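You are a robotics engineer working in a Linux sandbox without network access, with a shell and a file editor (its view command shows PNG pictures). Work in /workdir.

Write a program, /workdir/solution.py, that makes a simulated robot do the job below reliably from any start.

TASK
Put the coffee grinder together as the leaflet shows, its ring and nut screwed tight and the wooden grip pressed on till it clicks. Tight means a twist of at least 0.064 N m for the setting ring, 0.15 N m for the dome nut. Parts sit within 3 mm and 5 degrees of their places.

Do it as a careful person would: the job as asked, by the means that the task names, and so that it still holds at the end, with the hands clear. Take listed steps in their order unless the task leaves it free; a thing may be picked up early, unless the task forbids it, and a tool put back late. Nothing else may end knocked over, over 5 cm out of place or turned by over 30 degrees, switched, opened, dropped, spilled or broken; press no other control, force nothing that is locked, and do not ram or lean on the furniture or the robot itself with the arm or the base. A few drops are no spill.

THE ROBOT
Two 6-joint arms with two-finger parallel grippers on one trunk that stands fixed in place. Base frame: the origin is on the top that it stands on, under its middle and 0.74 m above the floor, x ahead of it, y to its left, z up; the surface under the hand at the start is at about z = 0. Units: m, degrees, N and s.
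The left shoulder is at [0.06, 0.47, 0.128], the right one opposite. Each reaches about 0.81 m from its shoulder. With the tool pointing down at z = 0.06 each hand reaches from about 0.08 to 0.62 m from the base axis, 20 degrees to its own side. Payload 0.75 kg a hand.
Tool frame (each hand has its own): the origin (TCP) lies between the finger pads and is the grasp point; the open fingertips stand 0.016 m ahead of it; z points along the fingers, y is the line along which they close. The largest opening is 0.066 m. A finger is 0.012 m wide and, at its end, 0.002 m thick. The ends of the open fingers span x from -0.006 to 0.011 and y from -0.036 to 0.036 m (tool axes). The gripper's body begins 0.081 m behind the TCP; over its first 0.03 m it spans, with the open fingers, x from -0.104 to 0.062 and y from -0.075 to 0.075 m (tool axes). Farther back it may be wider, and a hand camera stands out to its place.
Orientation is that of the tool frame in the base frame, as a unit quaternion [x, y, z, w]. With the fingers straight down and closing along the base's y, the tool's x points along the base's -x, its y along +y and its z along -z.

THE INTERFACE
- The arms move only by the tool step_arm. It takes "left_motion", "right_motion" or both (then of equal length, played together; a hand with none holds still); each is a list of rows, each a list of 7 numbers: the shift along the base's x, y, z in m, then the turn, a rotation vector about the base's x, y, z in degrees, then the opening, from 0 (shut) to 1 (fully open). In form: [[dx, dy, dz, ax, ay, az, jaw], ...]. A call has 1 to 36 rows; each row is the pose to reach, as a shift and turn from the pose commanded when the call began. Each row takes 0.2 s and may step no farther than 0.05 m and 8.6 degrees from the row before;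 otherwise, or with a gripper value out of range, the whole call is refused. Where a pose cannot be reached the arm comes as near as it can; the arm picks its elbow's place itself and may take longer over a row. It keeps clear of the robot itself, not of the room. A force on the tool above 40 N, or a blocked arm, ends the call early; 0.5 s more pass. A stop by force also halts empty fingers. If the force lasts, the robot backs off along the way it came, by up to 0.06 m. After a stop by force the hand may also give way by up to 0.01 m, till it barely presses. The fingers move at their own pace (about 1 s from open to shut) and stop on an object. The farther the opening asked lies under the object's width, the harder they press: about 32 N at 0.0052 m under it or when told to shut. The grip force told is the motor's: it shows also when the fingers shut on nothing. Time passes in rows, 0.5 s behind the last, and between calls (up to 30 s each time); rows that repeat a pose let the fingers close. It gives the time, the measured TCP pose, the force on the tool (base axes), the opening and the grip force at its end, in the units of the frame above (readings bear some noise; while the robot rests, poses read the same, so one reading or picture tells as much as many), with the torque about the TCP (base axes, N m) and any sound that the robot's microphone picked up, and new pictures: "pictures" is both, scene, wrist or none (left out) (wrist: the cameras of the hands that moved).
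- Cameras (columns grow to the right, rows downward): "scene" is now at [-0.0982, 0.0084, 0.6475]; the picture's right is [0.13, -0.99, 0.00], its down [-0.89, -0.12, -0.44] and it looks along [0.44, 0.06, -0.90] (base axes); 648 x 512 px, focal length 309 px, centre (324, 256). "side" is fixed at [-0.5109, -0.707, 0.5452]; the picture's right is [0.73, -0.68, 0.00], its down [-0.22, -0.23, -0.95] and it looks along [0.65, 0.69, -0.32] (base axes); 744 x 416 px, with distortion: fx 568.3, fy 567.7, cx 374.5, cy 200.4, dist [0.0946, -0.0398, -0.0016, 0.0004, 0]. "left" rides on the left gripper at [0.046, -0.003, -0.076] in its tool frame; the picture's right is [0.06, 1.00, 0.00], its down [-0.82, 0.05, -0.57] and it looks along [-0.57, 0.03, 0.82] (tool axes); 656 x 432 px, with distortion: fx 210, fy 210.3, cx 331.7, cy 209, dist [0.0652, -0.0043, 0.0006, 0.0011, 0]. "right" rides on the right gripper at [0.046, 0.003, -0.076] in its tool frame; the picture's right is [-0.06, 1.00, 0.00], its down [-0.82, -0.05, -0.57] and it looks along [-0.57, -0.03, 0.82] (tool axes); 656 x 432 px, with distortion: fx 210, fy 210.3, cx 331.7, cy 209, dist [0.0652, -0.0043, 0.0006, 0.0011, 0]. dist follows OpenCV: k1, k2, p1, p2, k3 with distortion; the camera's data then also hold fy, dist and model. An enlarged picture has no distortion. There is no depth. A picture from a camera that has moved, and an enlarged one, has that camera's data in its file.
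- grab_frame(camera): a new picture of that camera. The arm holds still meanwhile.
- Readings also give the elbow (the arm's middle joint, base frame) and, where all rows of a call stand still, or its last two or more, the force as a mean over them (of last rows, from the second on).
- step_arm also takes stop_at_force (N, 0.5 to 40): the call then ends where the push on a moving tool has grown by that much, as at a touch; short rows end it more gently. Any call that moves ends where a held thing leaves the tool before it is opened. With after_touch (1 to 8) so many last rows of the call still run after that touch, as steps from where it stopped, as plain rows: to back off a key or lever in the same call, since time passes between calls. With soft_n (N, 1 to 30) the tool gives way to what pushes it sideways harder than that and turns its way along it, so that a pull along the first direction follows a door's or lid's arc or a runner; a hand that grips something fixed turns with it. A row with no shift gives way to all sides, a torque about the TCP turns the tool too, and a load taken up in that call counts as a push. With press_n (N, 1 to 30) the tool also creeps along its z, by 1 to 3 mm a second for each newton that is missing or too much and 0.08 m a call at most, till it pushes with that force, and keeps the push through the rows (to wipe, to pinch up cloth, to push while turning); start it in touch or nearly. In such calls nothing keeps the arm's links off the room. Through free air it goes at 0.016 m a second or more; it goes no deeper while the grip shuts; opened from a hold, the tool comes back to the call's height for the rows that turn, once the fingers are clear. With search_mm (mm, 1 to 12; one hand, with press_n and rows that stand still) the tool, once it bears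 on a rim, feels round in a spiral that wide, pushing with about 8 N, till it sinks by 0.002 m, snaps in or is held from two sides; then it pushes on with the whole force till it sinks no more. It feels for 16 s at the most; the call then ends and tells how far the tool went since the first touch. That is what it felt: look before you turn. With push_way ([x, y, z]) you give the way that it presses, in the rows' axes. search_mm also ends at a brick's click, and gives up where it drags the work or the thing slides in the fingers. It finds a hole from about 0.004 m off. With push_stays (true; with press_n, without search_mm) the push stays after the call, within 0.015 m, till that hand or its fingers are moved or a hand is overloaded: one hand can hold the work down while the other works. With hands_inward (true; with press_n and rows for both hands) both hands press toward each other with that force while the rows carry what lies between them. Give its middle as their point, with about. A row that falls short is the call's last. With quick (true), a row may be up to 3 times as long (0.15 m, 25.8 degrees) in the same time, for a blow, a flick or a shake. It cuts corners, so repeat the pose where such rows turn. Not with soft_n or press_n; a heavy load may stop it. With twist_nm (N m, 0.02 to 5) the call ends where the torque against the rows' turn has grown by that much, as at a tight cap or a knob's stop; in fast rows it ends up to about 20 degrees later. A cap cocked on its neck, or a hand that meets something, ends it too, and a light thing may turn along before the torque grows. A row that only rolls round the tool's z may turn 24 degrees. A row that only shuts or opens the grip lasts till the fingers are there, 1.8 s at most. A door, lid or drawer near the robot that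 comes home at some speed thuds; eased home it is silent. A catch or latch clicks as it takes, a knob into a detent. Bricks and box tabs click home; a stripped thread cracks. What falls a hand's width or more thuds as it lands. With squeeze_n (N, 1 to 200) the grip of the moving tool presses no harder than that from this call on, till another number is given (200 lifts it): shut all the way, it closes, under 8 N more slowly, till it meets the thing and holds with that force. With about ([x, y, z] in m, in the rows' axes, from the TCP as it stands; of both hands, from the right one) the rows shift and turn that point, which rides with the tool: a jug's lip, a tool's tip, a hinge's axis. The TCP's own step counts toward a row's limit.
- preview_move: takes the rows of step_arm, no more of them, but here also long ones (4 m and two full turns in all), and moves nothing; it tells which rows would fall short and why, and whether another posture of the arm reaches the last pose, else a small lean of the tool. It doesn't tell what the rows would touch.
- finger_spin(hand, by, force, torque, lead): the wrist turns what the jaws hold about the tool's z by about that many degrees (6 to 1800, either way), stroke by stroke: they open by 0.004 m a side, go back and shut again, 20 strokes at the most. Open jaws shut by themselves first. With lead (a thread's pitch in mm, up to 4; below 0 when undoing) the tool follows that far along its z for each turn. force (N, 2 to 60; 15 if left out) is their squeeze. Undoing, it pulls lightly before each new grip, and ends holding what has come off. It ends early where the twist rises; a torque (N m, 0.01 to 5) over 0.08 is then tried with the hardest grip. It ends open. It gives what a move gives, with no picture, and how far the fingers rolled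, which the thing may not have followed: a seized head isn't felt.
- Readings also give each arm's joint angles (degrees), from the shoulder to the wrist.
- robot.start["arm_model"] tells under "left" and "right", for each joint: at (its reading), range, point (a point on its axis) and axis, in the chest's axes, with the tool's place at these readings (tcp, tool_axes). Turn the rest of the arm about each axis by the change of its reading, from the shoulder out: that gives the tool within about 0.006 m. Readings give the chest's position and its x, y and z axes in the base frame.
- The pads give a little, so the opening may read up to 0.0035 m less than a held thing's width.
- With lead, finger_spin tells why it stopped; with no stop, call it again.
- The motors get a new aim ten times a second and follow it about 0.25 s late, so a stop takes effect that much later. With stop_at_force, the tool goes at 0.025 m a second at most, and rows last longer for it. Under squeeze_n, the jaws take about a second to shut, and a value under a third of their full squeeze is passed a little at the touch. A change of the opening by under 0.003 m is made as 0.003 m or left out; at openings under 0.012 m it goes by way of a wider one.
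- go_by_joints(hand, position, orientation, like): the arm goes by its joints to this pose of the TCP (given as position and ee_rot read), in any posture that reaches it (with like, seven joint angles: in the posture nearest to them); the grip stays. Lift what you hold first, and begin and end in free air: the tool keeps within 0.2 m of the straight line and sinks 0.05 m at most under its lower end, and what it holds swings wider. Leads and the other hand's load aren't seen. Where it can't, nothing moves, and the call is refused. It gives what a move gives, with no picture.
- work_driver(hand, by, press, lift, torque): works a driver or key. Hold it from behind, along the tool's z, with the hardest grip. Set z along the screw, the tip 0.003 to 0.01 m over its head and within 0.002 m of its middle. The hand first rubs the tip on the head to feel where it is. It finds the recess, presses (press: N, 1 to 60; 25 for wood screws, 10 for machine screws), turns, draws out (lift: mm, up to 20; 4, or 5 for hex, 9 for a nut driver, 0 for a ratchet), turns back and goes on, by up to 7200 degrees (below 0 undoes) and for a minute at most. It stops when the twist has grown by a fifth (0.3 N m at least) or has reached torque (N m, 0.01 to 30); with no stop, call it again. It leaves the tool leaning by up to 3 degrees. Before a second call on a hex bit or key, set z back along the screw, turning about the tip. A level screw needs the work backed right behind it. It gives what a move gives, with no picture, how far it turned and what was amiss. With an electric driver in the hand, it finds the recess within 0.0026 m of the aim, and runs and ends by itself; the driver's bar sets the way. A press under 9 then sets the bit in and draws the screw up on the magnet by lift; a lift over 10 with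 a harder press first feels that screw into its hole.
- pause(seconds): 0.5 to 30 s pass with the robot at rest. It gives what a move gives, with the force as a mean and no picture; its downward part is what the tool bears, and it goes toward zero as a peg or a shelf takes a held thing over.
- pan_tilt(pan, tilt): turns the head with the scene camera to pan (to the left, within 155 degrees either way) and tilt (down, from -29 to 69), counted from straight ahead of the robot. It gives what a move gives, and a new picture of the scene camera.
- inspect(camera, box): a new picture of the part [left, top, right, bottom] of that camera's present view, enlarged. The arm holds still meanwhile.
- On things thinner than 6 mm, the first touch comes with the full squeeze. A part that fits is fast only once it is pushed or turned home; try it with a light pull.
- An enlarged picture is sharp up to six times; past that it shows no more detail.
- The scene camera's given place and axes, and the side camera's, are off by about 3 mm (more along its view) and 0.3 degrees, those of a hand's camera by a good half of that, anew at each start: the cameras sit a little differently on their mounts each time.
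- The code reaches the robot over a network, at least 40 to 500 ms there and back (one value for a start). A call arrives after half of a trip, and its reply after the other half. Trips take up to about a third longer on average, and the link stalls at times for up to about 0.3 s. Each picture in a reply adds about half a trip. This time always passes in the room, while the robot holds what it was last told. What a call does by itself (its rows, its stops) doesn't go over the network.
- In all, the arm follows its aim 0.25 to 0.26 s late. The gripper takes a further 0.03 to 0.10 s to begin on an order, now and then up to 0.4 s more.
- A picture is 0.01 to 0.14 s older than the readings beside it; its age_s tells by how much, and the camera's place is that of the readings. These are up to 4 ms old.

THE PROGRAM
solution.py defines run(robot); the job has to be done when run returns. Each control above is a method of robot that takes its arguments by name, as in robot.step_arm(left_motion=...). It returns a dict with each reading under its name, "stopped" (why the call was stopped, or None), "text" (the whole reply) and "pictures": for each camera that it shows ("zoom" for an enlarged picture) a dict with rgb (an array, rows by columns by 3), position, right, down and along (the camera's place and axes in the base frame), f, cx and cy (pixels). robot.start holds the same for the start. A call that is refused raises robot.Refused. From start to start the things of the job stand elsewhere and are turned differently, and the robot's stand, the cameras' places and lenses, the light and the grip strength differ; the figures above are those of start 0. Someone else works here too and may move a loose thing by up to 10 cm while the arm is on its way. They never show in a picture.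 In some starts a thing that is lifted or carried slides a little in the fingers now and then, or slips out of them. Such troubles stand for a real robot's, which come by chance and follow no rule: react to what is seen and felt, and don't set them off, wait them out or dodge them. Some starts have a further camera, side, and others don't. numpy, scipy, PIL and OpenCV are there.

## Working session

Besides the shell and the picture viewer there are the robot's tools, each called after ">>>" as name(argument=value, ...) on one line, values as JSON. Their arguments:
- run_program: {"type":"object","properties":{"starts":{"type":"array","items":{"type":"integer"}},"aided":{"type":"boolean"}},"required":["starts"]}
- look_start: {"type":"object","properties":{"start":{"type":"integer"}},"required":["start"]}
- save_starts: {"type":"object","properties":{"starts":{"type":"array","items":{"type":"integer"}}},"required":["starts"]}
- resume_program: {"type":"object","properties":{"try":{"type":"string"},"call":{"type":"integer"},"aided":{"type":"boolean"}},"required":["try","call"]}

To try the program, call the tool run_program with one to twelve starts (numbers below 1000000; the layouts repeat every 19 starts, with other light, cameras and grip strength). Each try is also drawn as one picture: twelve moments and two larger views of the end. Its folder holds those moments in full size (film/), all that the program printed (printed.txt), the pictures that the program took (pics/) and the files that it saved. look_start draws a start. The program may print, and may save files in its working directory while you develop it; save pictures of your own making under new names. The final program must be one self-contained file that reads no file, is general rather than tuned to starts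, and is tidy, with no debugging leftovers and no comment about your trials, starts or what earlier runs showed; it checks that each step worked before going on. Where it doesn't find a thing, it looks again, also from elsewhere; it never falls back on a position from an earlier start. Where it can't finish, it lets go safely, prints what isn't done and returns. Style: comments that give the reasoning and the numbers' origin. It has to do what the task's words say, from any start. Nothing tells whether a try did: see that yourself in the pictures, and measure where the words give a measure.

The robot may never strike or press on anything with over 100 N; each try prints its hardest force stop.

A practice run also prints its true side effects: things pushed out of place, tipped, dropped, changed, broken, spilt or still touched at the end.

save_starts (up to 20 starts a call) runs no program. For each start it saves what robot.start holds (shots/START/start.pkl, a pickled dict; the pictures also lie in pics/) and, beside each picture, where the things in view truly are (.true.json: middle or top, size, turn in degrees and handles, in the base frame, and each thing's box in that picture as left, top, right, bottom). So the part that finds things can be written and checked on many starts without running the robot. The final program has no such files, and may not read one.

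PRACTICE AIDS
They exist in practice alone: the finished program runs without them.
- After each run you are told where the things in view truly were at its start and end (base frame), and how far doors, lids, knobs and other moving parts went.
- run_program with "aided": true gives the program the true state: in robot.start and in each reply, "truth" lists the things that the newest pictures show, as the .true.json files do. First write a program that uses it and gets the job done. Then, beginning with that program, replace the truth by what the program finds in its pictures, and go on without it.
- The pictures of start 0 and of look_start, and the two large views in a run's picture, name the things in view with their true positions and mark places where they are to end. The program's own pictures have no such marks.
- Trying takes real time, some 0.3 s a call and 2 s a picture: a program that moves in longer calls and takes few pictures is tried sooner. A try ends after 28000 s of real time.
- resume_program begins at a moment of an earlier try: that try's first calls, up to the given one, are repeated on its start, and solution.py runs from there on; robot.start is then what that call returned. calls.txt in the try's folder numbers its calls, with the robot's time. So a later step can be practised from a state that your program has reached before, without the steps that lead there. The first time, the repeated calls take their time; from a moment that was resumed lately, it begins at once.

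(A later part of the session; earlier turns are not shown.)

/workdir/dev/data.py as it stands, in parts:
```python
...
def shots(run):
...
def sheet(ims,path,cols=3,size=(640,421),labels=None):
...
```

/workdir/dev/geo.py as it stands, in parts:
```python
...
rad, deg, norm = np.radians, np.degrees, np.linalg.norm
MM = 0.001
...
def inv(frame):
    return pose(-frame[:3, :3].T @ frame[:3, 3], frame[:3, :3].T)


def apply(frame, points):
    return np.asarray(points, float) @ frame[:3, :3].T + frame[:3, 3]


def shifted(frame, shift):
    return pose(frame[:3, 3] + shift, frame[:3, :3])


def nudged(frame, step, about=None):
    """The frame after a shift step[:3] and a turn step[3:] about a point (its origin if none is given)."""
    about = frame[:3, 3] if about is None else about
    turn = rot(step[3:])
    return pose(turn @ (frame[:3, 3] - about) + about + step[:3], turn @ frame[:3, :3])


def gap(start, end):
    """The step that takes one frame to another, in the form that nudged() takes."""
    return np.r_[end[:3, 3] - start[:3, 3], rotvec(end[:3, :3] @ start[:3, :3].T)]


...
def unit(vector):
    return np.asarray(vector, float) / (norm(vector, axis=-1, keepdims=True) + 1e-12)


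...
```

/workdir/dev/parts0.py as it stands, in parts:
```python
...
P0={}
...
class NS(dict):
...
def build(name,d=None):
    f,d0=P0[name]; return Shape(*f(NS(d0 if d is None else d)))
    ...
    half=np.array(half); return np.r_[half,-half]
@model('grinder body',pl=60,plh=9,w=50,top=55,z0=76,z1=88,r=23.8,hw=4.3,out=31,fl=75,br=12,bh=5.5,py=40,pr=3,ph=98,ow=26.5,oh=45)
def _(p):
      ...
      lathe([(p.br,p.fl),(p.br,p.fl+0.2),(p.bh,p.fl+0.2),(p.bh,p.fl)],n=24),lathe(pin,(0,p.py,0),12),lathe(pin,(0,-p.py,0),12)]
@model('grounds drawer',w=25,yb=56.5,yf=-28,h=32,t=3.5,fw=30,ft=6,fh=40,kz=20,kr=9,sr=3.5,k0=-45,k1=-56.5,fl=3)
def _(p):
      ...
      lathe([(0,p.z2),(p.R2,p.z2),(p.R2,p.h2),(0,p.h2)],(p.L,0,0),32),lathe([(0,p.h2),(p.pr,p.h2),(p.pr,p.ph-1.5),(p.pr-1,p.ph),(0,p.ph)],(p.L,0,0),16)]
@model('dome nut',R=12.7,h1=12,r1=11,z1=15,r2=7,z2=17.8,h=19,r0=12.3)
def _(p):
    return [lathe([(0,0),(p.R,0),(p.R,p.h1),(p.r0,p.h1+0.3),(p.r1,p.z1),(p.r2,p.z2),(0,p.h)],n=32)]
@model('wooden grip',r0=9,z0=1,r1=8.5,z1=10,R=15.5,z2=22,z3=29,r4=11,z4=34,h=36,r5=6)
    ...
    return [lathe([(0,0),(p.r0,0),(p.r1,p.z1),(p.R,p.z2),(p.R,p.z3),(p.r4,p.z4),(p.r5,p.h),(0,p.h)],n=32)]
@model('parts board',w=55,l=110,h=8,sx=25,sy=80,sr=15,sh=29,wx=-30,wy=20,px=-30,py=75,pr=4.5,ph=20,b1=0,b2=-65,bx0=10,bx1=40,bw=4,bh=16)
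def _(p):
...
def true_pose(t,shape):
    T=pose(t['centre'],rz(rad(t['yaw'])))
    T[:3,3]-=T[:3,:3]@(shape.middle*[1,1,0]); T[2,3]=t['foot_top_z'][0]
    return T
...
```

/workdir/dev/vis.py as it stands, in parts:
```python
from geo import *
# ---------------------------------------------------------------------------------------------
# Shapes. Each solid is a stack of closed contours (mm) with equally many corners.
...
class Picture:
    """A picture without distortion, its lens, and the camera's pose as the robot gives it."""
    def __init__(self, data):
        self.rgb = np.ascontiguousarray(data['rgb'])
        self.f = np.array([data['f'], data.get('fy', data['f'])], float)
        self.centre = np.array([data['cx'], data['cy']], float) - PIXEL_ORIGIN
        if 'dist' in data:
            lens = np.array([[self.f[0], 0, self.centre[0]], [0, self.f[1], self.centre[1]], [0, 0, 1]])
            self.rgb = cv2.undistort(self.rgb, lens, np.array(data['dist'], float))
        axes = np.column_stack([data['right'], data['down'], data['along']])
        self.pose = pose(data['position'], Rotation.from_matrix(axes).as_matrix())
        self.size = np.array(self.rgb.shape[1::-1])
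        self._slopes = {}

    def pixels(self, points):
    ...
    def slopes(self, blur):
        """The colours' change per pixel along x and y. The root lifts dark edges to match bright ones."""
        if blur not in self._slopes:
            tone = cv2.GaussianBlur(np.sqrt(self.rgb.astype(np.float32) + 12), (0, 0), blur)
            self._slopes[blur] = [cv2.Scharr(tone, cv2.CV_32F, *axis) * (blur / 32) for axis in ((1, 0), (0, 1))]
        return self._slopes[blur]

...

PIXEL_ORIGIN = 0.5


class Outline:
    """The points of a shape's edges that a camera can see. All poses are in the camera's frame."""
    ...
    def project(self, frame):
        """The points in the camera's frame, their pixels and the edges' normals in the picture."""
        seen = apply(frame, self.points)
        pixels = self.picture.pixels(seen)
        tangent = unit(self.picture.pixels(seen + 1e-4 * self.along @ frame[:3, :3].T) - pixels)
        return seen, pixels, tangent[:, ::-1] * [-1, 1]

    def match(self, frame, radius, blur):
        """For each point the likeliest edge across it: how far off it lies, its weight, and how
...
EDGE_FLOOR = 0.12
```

View /workdir/pics/a.png

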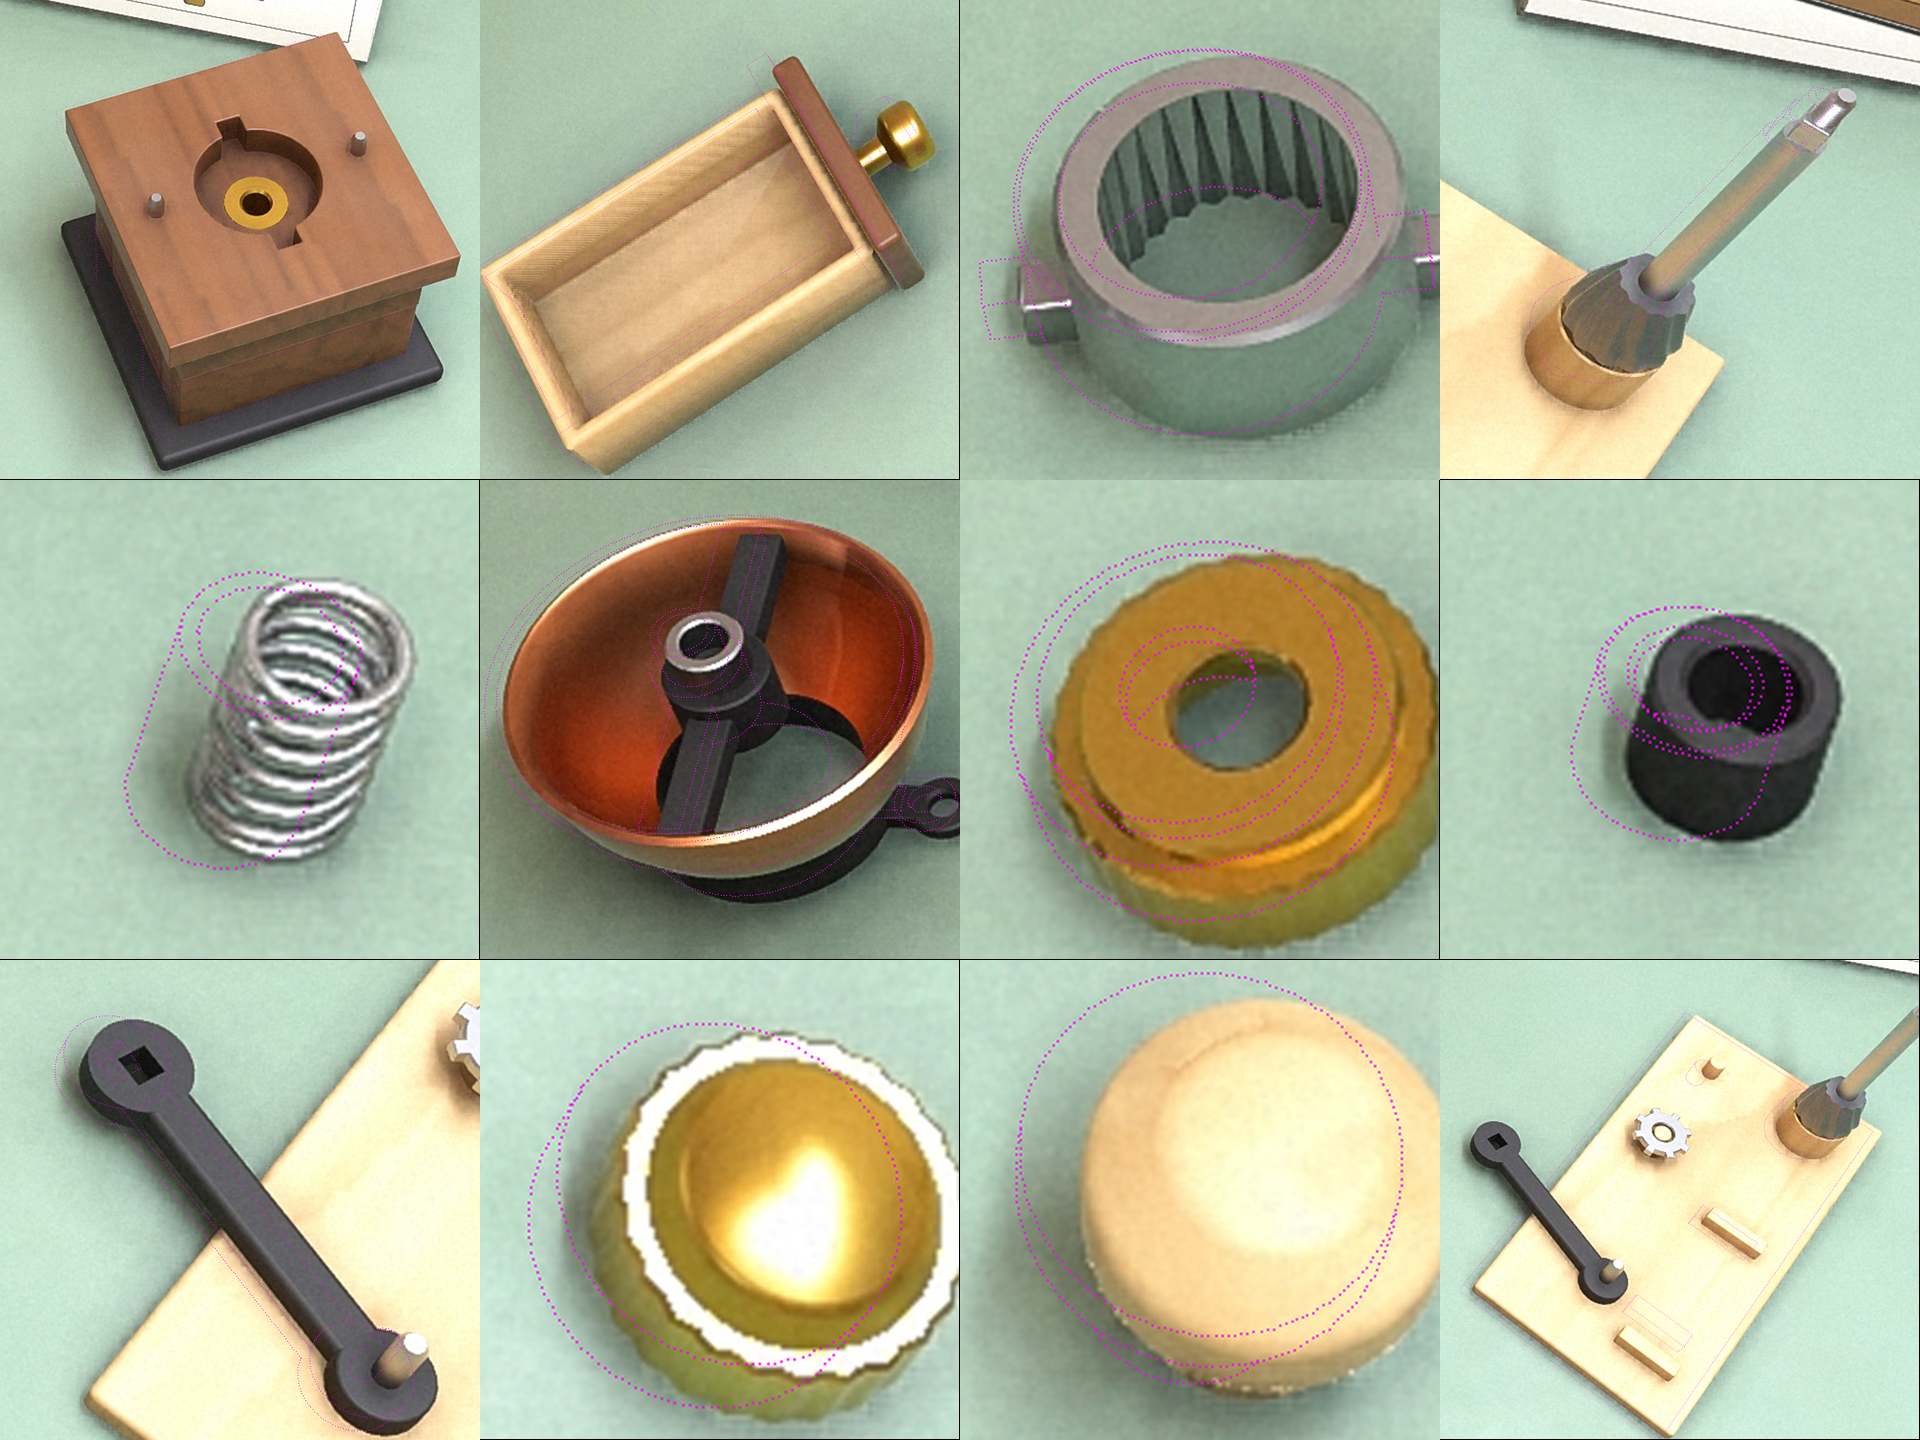

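```bash
cd /workdir/dev; python3 - <<'EOF'
s=open('vis.py').read()
s=s.replace('''        self._slopes = {}
''','''        self._slopes, self._shrunk, self._maps = {}, {}, None
''')
s=s.replace('''

PIXEL_ORIGIN = 0.5
''','''
    def shrunk(self, by):
        if by not in self._shrunk:
            small = self._shrunk[by] = copy.copy(self)
            small.size, small.f, small.centre = self.size // by, self.f / by, (self.centre + 0.5) / by - 0.5
            small.rgb = cv2.resize(self.rgb[:small.size[1] * by, :small.size[0] * by], tuple(small.size), interpolation=cv2.INTER_AREA)
            small._slopes, small._shrunk, small._maps = {}, {}, None
        return self._shrunk[by]

    def edge_maps(self):
        """For eight directions, where an edge runs that way, spread by a pixel. The mean of the
        surroundings is taken off, so that print and wood grain don't fit everything."""
        if self._maps is None:
            gx, gy = self.slopes(0.8)
            xx, xy, yy = (np.sum(a * b, axis=2) for a, b in ((gx, gx), (gx, gy), (gy, gy)))
            self._maps = []
            for angle in np.arange(8) * np.pi / 8:
                c, s = np.cos(angle), np.sin(angle)
                across = np.maximum(c * c * xx + 2 * c * s * xy + s * s * yy, 0)
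                strength = np.maximum(np.sqrt(across) - 1.3 * np.sqrt(np.maximum(xx + yy - across, 0)), 0)
                clear = strength / (strength + 2 * EDGE_FLOOR)
                clear = cv2.GaussianBlur(cv2.dilate(clear, np.ones((3, 3))), (0, 0), 0.6) + clear
                self._maps.append((clear - 0.7 * cv2.blur(clear, (15, 15))).astype(np.float32))
            self._maps = np.array(self._maps)
        return self._maps


PIXEL_ORIGIN = 0.5
''')
s=s.replace('from geo import *','from geo import *\nimport copy')
s+='''

def spread(shift, turn, axes=np.eye(3)):
    """A pose's covariance from its standard deviations (mm, degrees) along the given axes."""
    both = np.kron(np.eye(2), axes[:3, :3])
    return both @ np.diag(np.r_[np.ones(3) * shift * MM, np.ones(3) * rad(turn)] ** 2) @ both.T


def search(picture, shape, frames, radius, others=(), count=3):
    """Slides the outlines of the shape at the given poses over the picture, by up to the radius (m).
    Gives the best places as (score, pose)."""
    found = []
    for frame in frames:
        middle = apply(frame, shape.middle)
        scale = picture.f[0] / middle[2]
        small = picture.shrunk(int(max(1, min(scale * shape.reach / 22, scale * 1.5 * MM))))
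        outline = Outline(small, shape, frame, others, step=1.5, most=120)
        if len(outline.points) < 12:
            continue
        _, pixels, normals = outline.project(frame)
        r = int(radius * small.f[0] / middle[2]) + 1
        maps = np.pad(small.edge_maps(), ((0, 0), (r, r), (r, r)))
        bins = np.round(np.arctan2(normals[:, 1], normals[:, 0]) / (np.pi / 8)).astype(int) % 8
        score = np.zeros((2 * r + 1, 2 * r + 1), np.float32)
        for k, (u, v) in zip(bins, np.round(pixels).astype(int)):
            score += maps[k, v:v + 2 * r + 1, u:u + 2 * r + 1]
        rows, columns = np.nonzero(score == cv2.dilate(score, np.ones((5, 5))))
        for k in np.argsort(-score[rows, columns])[:count]:
            ray = middle / middle[2] + np.r_[(columns[k] - r, rows[k] - r) / small.f, 0]
            found.append((score[rows[k], columns[k]] / len(bins), shifted(frame, unit(ray) * norm(middle) - middle)))
    return sorted(found, key=lambda item: -item[0])[:count]


def refine(pictures, shape, frame, expected, doubt, others=(), slack=2 * MM):
    """Draws the shape's outline onto the edges in pictures taken from one place, from as far as the
    slack (m), while the expected pose pulls on it as its covariance says.
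    Gives the pose, the share of the outline that lies on an edge, and what the pictures add to the
    inverse covariance."""
    prior = np.linalg.inv(doubt)
    scales = [p.f[0] / apply(frame, shape.middle)[2] for p in pictures]
    while True:
        last = slack * max(scales) <= 2.5
        outlines = [Outline(p, shape, frame, others) for p in pictures]
        outlines = [(o, max(slack * scale, 2.5)) for o, scale in zip(outlines, scales) if len(o.points) > 8]
        if not outlines:
            return frame, 0.0, np.zeros((6, 6))
        for _ in range(3):
            told, pull, on_edge = np.zeros((6, 6)), np.zeros(6), []
            for outline, radius in outlines:
                seen, distance, weight, gain = outline.match(frame, radius, 0.8 if radius < 5 else 1.5 if radius < 12 else 3.0)
                slope = np.hstack([gain, np.cross(seen - frame[:3, 3], gain)])
                on_edge.append(weight * (np.abs(distance) < 1.5))
                # Neighbouring points err together, so a whole outline counts as some 40 readings.
                weight = weight / (1 + (distance / (0.3 * radius)) ** 2) / (0.25 * radius) ** 2 * min(1, 40 / len(weight))
                told += slope.T @ (weight[:, None] * slope)
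                pull += slope.T @ (weight * distance)
            frame = nudged(frame, np.linalg.solve(told + prior, pull + prior @ gap(frame, expected)))
        if last:
            return frame, np.concatenate(on_edge).mean(), told
        slack /= 2
'''
open('vis.py','w').write(s)
EOF
cat > sfit.py <<'EOF'
from parts0 import *; from data import *
import sys,json,os,time
np.set_printoptions(precision=2,suppress=True,linewidth=200)
RUNS=['006_start%d'%k for k in (1,3,6,11,18,7)]
ALL=[s for r in RUNS for s in shots(r)]
def views(name,cams=('scene','left','right')):
    return [s for s in ALL if s['kind']=='zoom' and s['tag']==name and s['cam'] in cams and s['truth'][name]['tilt']==0]
def init(s,name,sh):
    pic=Picture(s['pic']); W=true_pose(s['truth'][name],sh); C=inv(pic.pose); T=C@W
    if s['cam']=='scene':
        cov=spread(4,[0.3,0.3,0.6],C); c=search(pic,sh,[T],0.012)
    else:
        cov=spread(12,3,C); c=search(pic,sh,[shifted(T,unit(T[:3,3])*d) for d in (-0.02,-0.01,0,0.01,0.02)],0.03,count=4)
    if not c: return None
    r=[refine([pic],sh,f,T,cov,slack=0.003) for _,f in c]
    f,sc,_=max(r,key=lambda a:a[1])
    return dict(pic=pic,T0=T,cov=cov,T=f,sc=sc,s=s)
def bundle(name,V,d,free=None,sig=1.0,sched=(2.0,1.2,0.8,0.5,0.4,0.3)):
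    f,_=P0[name]; keys=[k for k in d if free is None or k in free]; d0=dict(d)
    corners=lambda dd:np.concatenate([x.reshape(-1,3) for x in f(NS(dd))])*MM
    for slack in sched:
      for it in range(2):
        sh=build(name,d); c0=corners(d)
        D=np.array([(corners({**d,k:d[k]+0.01})-c0)/0.01 for k in keys])
        n=len(keys); H=np.zeros((n+6*len(V),)*2); g=np.zeros(n+6*len(V))
        H[:n,:n]=np.eye(n)/sig**2; g[:n]=[(d0[k]-d[k])/sig**2 for k in keys]
        for j,v in enumerate(V):
            T=v['T']; o=Outline(v['pic'],sh,T,step=2,most=1500)
            ix=np.r_[:n,n+6*j:n+6*j+6]; Pi=np.linalg.inv(v['cov'])
            H[np.ix_(ix[n:],ix[n:])]+=Pi; g[ix[n:]]+=Pi@gap(T,v['T0'])
            if len(o.points)<10: continue
            radius=max(2.5,slack*MM*v['pic'].f[0]/T[2,3])
            seen,dist,w,gain=o.match(T,radius,0.8 if radius<5 else 1.5)
            e=sh.edges[o.picked[0][o.keep]]; sr=o.picked[1][o.keep][None,:,None]
            dp=(D[:,e[:,0]]*(1-sr)+D[:,e[:,1]]*sr)@T[:3,:3].T
            J=np.hstack([np.sum(dp*gain,axis=2).T,gain,np.cross(seen-T[:3,3],gain)])
            v['sc']=(w*(abs(dist)<1.5)).mean()
            w=w/(1+(dist/(0.3*radius))**2)/(0.25*radius)**2*min(1,200/len(w))
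            H[np.ix_(ix,ix)]+=J.T@(w[:,None]*J); g[ix]+=J.T@(w*dist)
        st=np.linalg.solve(H,g)
        for i,k in enumerate(keys): d[k]+=st[i]
        for j,v in enumerate(V): v['T']=nudged(v['T'],st[n+6*j:n+6*j+6])
    sd=np.sqrt(np.diag(np.linalg.inv(H)))[:n]
    print(name,','.join(f'{k}={d[k]:.2f}'+('?' if s>0.25 else '') for k,s in zip(keys,sd)))
    print('   scores',np.array([v['sc'] for v in V]),'depth',np.array([(norm(v['T'][:3,3])-norm(v['T0'][:3,3]))*1000 for v in V]).round(0))
    return d
def crop(v,sh,size=480,flip=True):
    pic,T=v['pic'],v['T']; px=pic.pixels(apply(T,sh.corners)); lo,hi=np.maximum(px.min(0),0),np.minimum(px.max(0),pic.size); c=(lo+hi)/2; r=(hi-lo).max()/2*1.08
    k=size/(2*r); M=np.array([[k,0,size/2-k*c[0]],[0,k,size/2-k*c[1]]])
    im=cv2.warpAffine(pic.rgb,M,(size,size),flags=cv2.INTER_CUBIC)
    o=Outline(pic,sh,T,step=4/k,most=3000)
    if len(o.points):
        for u,w in np.round(o.project(T)[1]*k+M[:,2]).astype(int):
            if 0<=u<size and 0<=w<size: im[w,u]=(0,255,255) if im[w,u].sum()<380 else (0,0,255)
    return im[::-1,::-1] if flip and v['s']['cam']!='scene' else im
if __name__=='__main__':
    ims=[]
    for name in sys.argv[1:]:
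        name=[n for n in P0 if name in n][0]
        d=dict(P0[name][1]); sh=build(name,d)
        V=[v for v in (init(s,name,sh) for s in views(name)) if v]
        d=bundle(name,V,d); sh=build(name,d)
        V=[v for v in (init(s,name,sh) for s in views(name)) if v]
        m=np.median([v['sc'] for v in V]); V=[v for v in V if v['sc']>0.6*m]
        d=bundle(name,V,d,sched=(1.0,0.6,0.4,0.3)); sh=build(name,d)
        a=[v for v in V if v['s']['cam']=='scene']; b=sorted([v for v in V if v['s']['cam']!='scene'],key=lambda v:-v['sc'])
        ims+=[crop(v,sh) for v in (a[:1]+b[:1]+a[1:])[:2]]
    sheet(ims,'../pics/a.png',4,(480,480))
EOF
time python3 sfit.py body drawer 'ring burr' shaft hopper crank
```

```text
grinder body pl=59.81,plh=9.50,w=50.02,top=55.77,z0=74.46,z1=88.15,r=23.88,hw=4.94,out=30.85,fl=74.50,br=11.86,bh=6.17,py=40.03,pr=3.01,ph=97.36,ow=26.98,oh=44.96
   scores [0.67 0.7  0.73 0.73 0.84 0.58 0.69 0.74 0.67 0.68 0.75 0.75 0.69 0.86 0.85 0.62 0.78 0.63] depth [-1. -0. -1.  3.  4.  2.  2. -2. -4. -0. -3. -2. -0. -6. -1.  1.  1. -2.]
grinder body pl=59.69,plh=10.15,w=49.77,top=55.86,z0=74.13,z1=87.83,r=23.97,hw=4.94,out=30.89,fl=74.17,br=11.87,bh=6.18,py=40.06,pr=3.01,ph=97.15,ow=27.44,oh=44.15
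   scores [0.69 0.82 0.73 0.73 0.85 0.64 0.75 0.84 0.68 0.68 0.81 0.74 0.74 0.86 0.85 0.69 0.79 0.59] depth [-0. -2. -1.  3.  4.  4. -5. -3. -4. -0. -2. -1.  3. -6. -1.  3.  1. -1.]
grounds drawer w=25.23,yb=56.84?,yf=-27.95?,h=32.32,t=3.27,fw=30.22,ft=6.43,fh=40.40,kz=20.03,kr=9.84,sr=3.19,k0=-45.33?,k1=-56.51?,fl=2.65
   scores [0.65 0.51 0.63 0.54 0.73 0.65 0.58 0.58 0.62 0.32 0.56 0.6 ] depth [  4. -14.   5.   3.  -6.  -5.   1.  -4.  -7. -22.   4.  -0.]
grounds drawer w=25.22,yb=56.98?,yf=-28.06?,h=33.58,t=3.24,fw=30.34,ft=6.51,fh=41.20,kz=21.11,kr=9.85,sr=2.68,k0=-45.44?,k1=-56.59?,fl=3.67
   scores [0.58 0.53 0.69 0.53 0.72 0.64 0.63 0.59 0.59 0.44 0.56 0.6 ] depth [ -1. -12.  -1.  -8.  -1.  -3.  -1. -14.  -1.  20.   1.   2.]
ring burr R=22.97,r=16.89,h=24.37,c=1.01,lx=29.40,lw=3.71,lh=8.67,l0=0.50
   scores [0.89 0.8  0.78 0.84 0.83 0.84 0.84 0.86 0.84] depth [ 1.  5. -2. -2.  0. -2. -2. -4. -2.]
ring burr R=22.97,r=16.89,h=24.38,c=1.01,lx=29.40,lw=3.71,lh=8.68,l0=0.52
   scores [0.89 0.8  0.79 0.84 0.83 0.84 0.84 0.86 0.84] depth [ 1.  5. -2. -2.  0. -2. -2. -4. -2.]
burr shaft fr=3.66?,z1=15.22?,cr=14.83,z2=21.33?,z3=41.65?,ct=8.61,r=4.93,z4=117.32?,s=3.27,z5=124.68?,tr=2.88,top=134.41?,tc=1.12
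   scores [0.63 0.72 0.59 0.5  0.59 0.73 0.62 0.62 0.63 0.32 0.64 0.68] depth [ 1. -1.  4. -2. -7. -1.  0. -8.  2. -4.  0. -4.]
burr shaft fr=3.39?,z1=15.59?,cr=14.85,z2=21.70?,z3=41.91?,ct=8.45,r=4.92,z4=117.24?,s=3.29,z5=124.26?,tr=2.91,top=134.35?,tc=1.10
   scores [0.64 0.71 0.62 0.59 0.74 0.62 0.68 0.64 0.65 0.73] depth [-1. -0.  3. -2.  2.  1. -1.  1. -1. -4.]
copper hopper fr=27.94,fi=24.25,fh=10.65,R=46.89,Ri=45.11,h=46.21,rm=37.98?,zm=23.01?,hr=10.23,hz=52.08,sr=7.15,si=5.08,top=60.29,bw=4.69,bl=43.38,bz=44.91,er=8.00,ei=3.55,eh=2.59,ey=40.02,hb=31.85,nw=4.99,bt=6.42,rb=20.50
   scores [0.82 0.52 0.8  0.73 0.8  0.62 0.82 0.68 0.81 0.58 0.81 0.69] depth [ 1. -1.  6.  3. -3.  2.  0. -3. -2.  3. -1.  1.]
copper hopper fr=27.98,fi=24.15,fh=10.75,R=46.89,Ri=45.14,h=46.16,rm=36.99,zm=21.41?,hr=10.56,hz=52.38,sr=7.15,si=5.02,top=60.28,bw=4.73,bl=43.41,bz=44.81,er=8.00,ei=3.53,eh=2.52,ey=40.01,hb=32.13,nw=5.04,bt=6.25,rb=20.74
   scores [0.83 0.48 0.8  0.73 0.81 0.73 0.83 0.71 0.82 0.7  0.82 0.69] depth [ 2.  2.  6.  3. -3. -3.  0. -3. -2. -1. -1.  1.]
crank R=11.98,s=3.89,h=7.67,bw=5.48,b0=0.28,b1=7.41,L=85.00,R2=10.76,h2=7.54,pr=3.41,ph=24.42,z2=-0.33
   scores [0.88 0.84 0.83 0.8  0.88 0.88 0.89 0.77 0.88 0.85 0.87 0.89] depth [-2. -1.  2. -6. -1.  1.  0. -1. -0. -2. -1. -3.]
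crank R=11.99,s=3.89,h=7.63,bw=5.44,b0=0.19,b1=7.45,L=84.98,R2=10.76,h2=7.54,pr=3.42,ph=24.42,z2=-0.34
   scores [0.87 0.84 0.83 0.79 0.88 0.86 0.89 0.85 0.88 0.84 0.87 0.87] depth [-2. -1.  2. -6. -1.  1.  0. -1. -0. -2. -1. -3.]
real	0m16.778s
user	0m18.031s
sys	0m0.931s
```

View /workdir/pics/a.png

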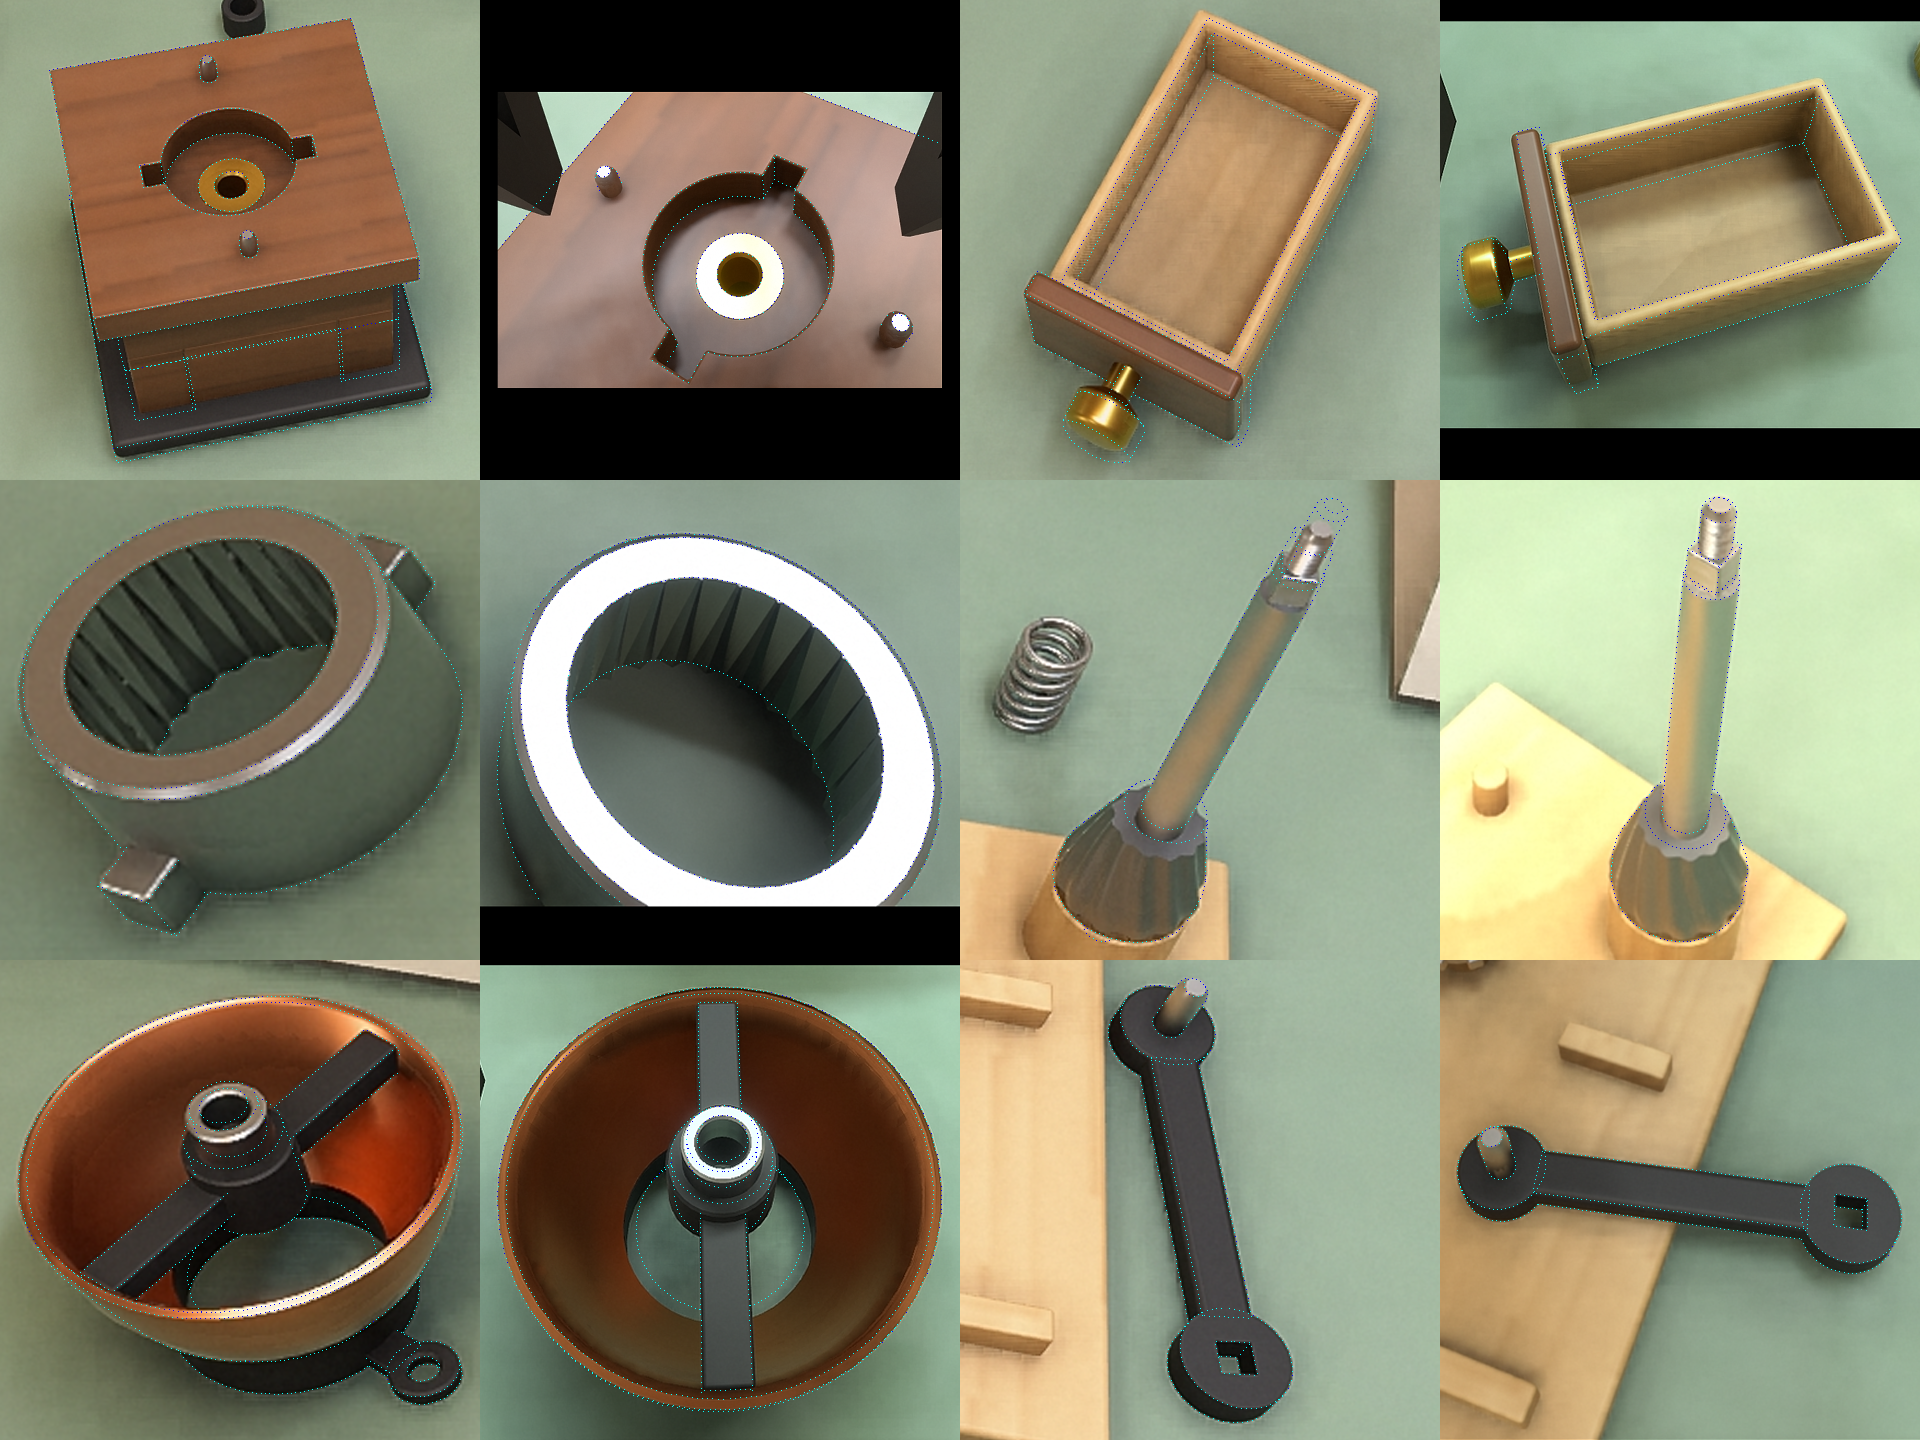

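```bash
cd /workdir/dev; python3 - <<'EOF'
s=open('parts0.py').read()
s=s.replace("pl=60,plh=9,w=50,top=55,z0=76,z1=88,r=23.8,hw=4.3,out=31,fl=75,br=12,bh=5.5,py=40,pr=3,ph=98,ow=26.5,oh=45","pl=59.8,plh=10,w=50,top=56,z0=74,z1=88,r=24,hw=5,out=31,fl=74,br=12,bh=6.2,py=40,pr=3,ph=97.5,ow=27,oh=48")
s=s.replace("w=25,yb=56.5,yf=-28,h=32,t=3.5,fw=30,ft=6,fh=40,kz=20,kr=9,sr=3.5,k0=-45,k1=-56.5,fl=3","w=25,yb=56.5,yf=-28,h=35,t=3.3,fw=30,ft=6,fh=40,kz=22,kr=9.5,sr=3.3,k0=-44,k1=-56.5,fl=4")
s=s.replace("R=12.7,h1=12,r1=11,z1=15,r2=7,z2=17.8,h=19,r0=12.3","R=12.7,h1=10,r1=9,z1=14,r2=6,z2=17.3,h=19,r0=9.8,r3=11.3,z3=10.5")
s=s.replace("(p.R,p.h1),(p.r0,p.h1+0.3),(p.r1,p.z1),(p.r2,p.z2),(0,p.h)]","(p.R,p.h1),(p.r3,p.z3),(p.r0,p.z3+0.5),(p.r1,p.z1),(p.r2,p.z2),(0,p.h)]")
s=s.replace("sx=25,sy=80,sr=15,sh=29,wx=-30,wy=20,px=-30,py=75,pr=4.5,ph=20,b1=0,b2=-65,bx0=10,bx1=40,bw=4,bh=16","sx=25,sy=80,sr=14.5,sh=29,wx=-30,wy=20,px=-30,py=80,pr=4.5,ph=20,b1=-5,b2=-75,bx0=10,bx1=40,bw=4,bh=16")
open('parts0.py','w').write(s)
EOF
time python3 sfit.py drawer spring setting washer spacer nut grip board
```

```text
grounds drawer w=25.11,yb=57.01?,yf=-27.81?,h=36.04,t=3.19,fw=29.76,ft=6.68,fh=40.42,kz=21.77,kr=9.26,sr=2.76,k0=-44.47?,k1=-56.90?,fl=5.77
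   scores [0.78 0.52 0.74 0.51 0.6  0.55 0.64 0.59 0.63 0.38 0.72 0.56] depth [ -4. -10.   6.  -6.  -0. -12.   1.   1.  -2.  -7.  -3.  -6.]
grounds drawer w=25.06,yb=57.26?,yf=-27.64?,h=36.47,t=3.16,fw=29.75,ft=7.03,fh=40.14,kz=21.94,kr=9.29,sr=2.90,k0=-44.68?,k1=-57.15?,fl=6.15
   scores [0.72 0.55 0.74 0.55 0.59 0.64 0.62 0.6  0.64 0.74 0.59] depth [-0. -9.  8. -5. -6. -0.  0. 18. -4.  0. -6.]
spring R=7.61,r=6.48,h=23.21
   scores [0.93 0.86 0.92 0.76 0.96 0.88 0.93 0.79 0.92 0.77 0.91 0.82] depth [-4. 13.  1. 10.  1.  5.  2.  9. -3.  5.  3. -6.]
spring R=7.53,r=6.56,h=23.28
   scores [0.93 0.89 0.91 0.73 0.96 0.85 0.91 0.86 0.92 0.87 0.91 0.85] depth [-5. 13.  1.  9.  2.  3.  1. 10. -4.  9.  3. -3.]
setting ring R=15.56,h1=10.61,R2=12.93,h=13.52,r=5.94
   scores [0.94 0.68 0.84 0.84 0.77 0.81 0.81 0.73 0.81 0.52 0.78] depth [ 6.  1.  5.  7. -6. -2.  0. -3. -0.  0.  2.]
setting ring R=15.56,h1=10.63,R2=12.94,h=13.56,r=5.94
   scores [0.93 0.68 0.84 0.84 0.77 0.81 0.81 0.73 0.81 0.5  0.78] depth [ 6.  1.  5.  7. -6. -1.  0. -3. -0.  0.  2.]
star washer R=11.33,r=5.97,h=4.13,T=14.17,tw=1.67
   scores [0.66 0.63 0.7  0.63 0.66 0.68 0.71 0.66 0.65 0.74 0.63] depth [-2. -2.  5. -5. -1. -2.  1. -5.  2.  1. -4.]
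star washer R=11.34,r=5.96,h=4.24,T=14.13,tw=1.66
   scores [0.67 0.63 0.7  0.65 0.65 0.69 0.7  0.69 0.64 0.66 0.64] depth [-1. -2.  4. -8. -1. -2.  2. -5.  1. -2. -5.]
spacer R=8.93,r=5.49,h=11.88,c=0.78,c2=0.03
   scores [0.84 0.85 0.94 0.84 0.96 0.94 0.9  0.84 0.88 0.85] depth [ 1.  0.  6. -2.  2. -2. -2. -0. -2.  3.]
spacer R=8.92,r=5.46,h=11.94,c=0.75,c2=0.03
   scores [0.85 0.85 0.93 0.86 0.96 0.93 0.92 0.87 0.89 0.84] depth [ 2.  0.  5. -2.  2. -2. -6. -0. -2.  2.]
dome nut R=12.83,h1=10.61,r1=9.00,z1=15.51,r2=6.00?,z2=17.30?,h=19.00?,r0=11.15,r3=11.11,z3=8.90
   scores [0.87 0.68 0.84 0.85 0.74 0.84 0.52 0.78 0.62] depth [ -8.  -2.  14.  -9.  -3. -11.   9.  -4.   8.]
dome nut R=12.93,h1=10.50,r1=9.03,z1=15.44,r2=6.00?,z2=17.30?,h=19.00?,r0=11.06,r3=11.01,z3=8.85
   scores [0.86 0.7  0.81 0.86 0.72 0.83 0.79 0.75 0.85] depth [ -6.  -3.  12. -11.  -1.  -8.  12.  -2.   5.]
wooden grip r0=9.07,z0=1.00?,r1=8.45?,z1=10.80?,R=15.10,z2=19.82,z3=28.13,r4=11.14?,z4=33.08?,h=36.00?,r5=6.00?
   scores [0.91 0.73 0.94 0.83 0.92 0.88 0.94 0.82 0.93 0.81 0.91 0.82] depth [-3.  0.  5. -4. -3.  4.  1. -2. -1. -3.  1. -4.]
wooden grip r0=9.05,z0=1.00?,r1=8.50?,z1=10.85?,R=15.06,z2=19.46,z3=28.07,r4=11.73?,z4=32.18?,h=36.00?,r5=6.00?
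   scores [0.92 0.84 0.92 0.89 0.9  0.88 0.92 0.88 0.92 0.88 0.92 0.85] depth [-2. -0.  5. -4. -4.  4.  1. -3. -1. -4.  1. -4.]
parts board w=54.73,l=109.50,h=6.88,sx=25.25,sy=80.76,sr=14.69,sh=26.54,wx=-30.00?,wy=20.00?,px=-29.85,py=80.42,pr=4.28,ph=19.06?,b1=-3.85,b2=-76.22,bx0=10.47,bx1=40.11,bw=2.75,bh=12.43
   scores [0.82 0.77 0.82 0.79 0.81 0.81] depth [-0.  2. -3.  2.  1. -1.]
parts board w=54.75,l=109.35,h=6.73,sx=25.29,sy=80.63,sr=14.73,sh=26.35,wx=-30.00?,wy=20.00?,px=-29.84,py=80.35,pr=4.29,ph=18.80?,b1=-3.42,b2=-75.90,bx0=10.58,bx1=40.26,bw=2.66,bh=11.70
   scores [0.82 0.77 0.82 0.8  0.82 0.82] depth [-1.  5. -4.  2.  1. -1.]
real	0m15.843s
user	0m15.155s
sys	0m0.908s
```

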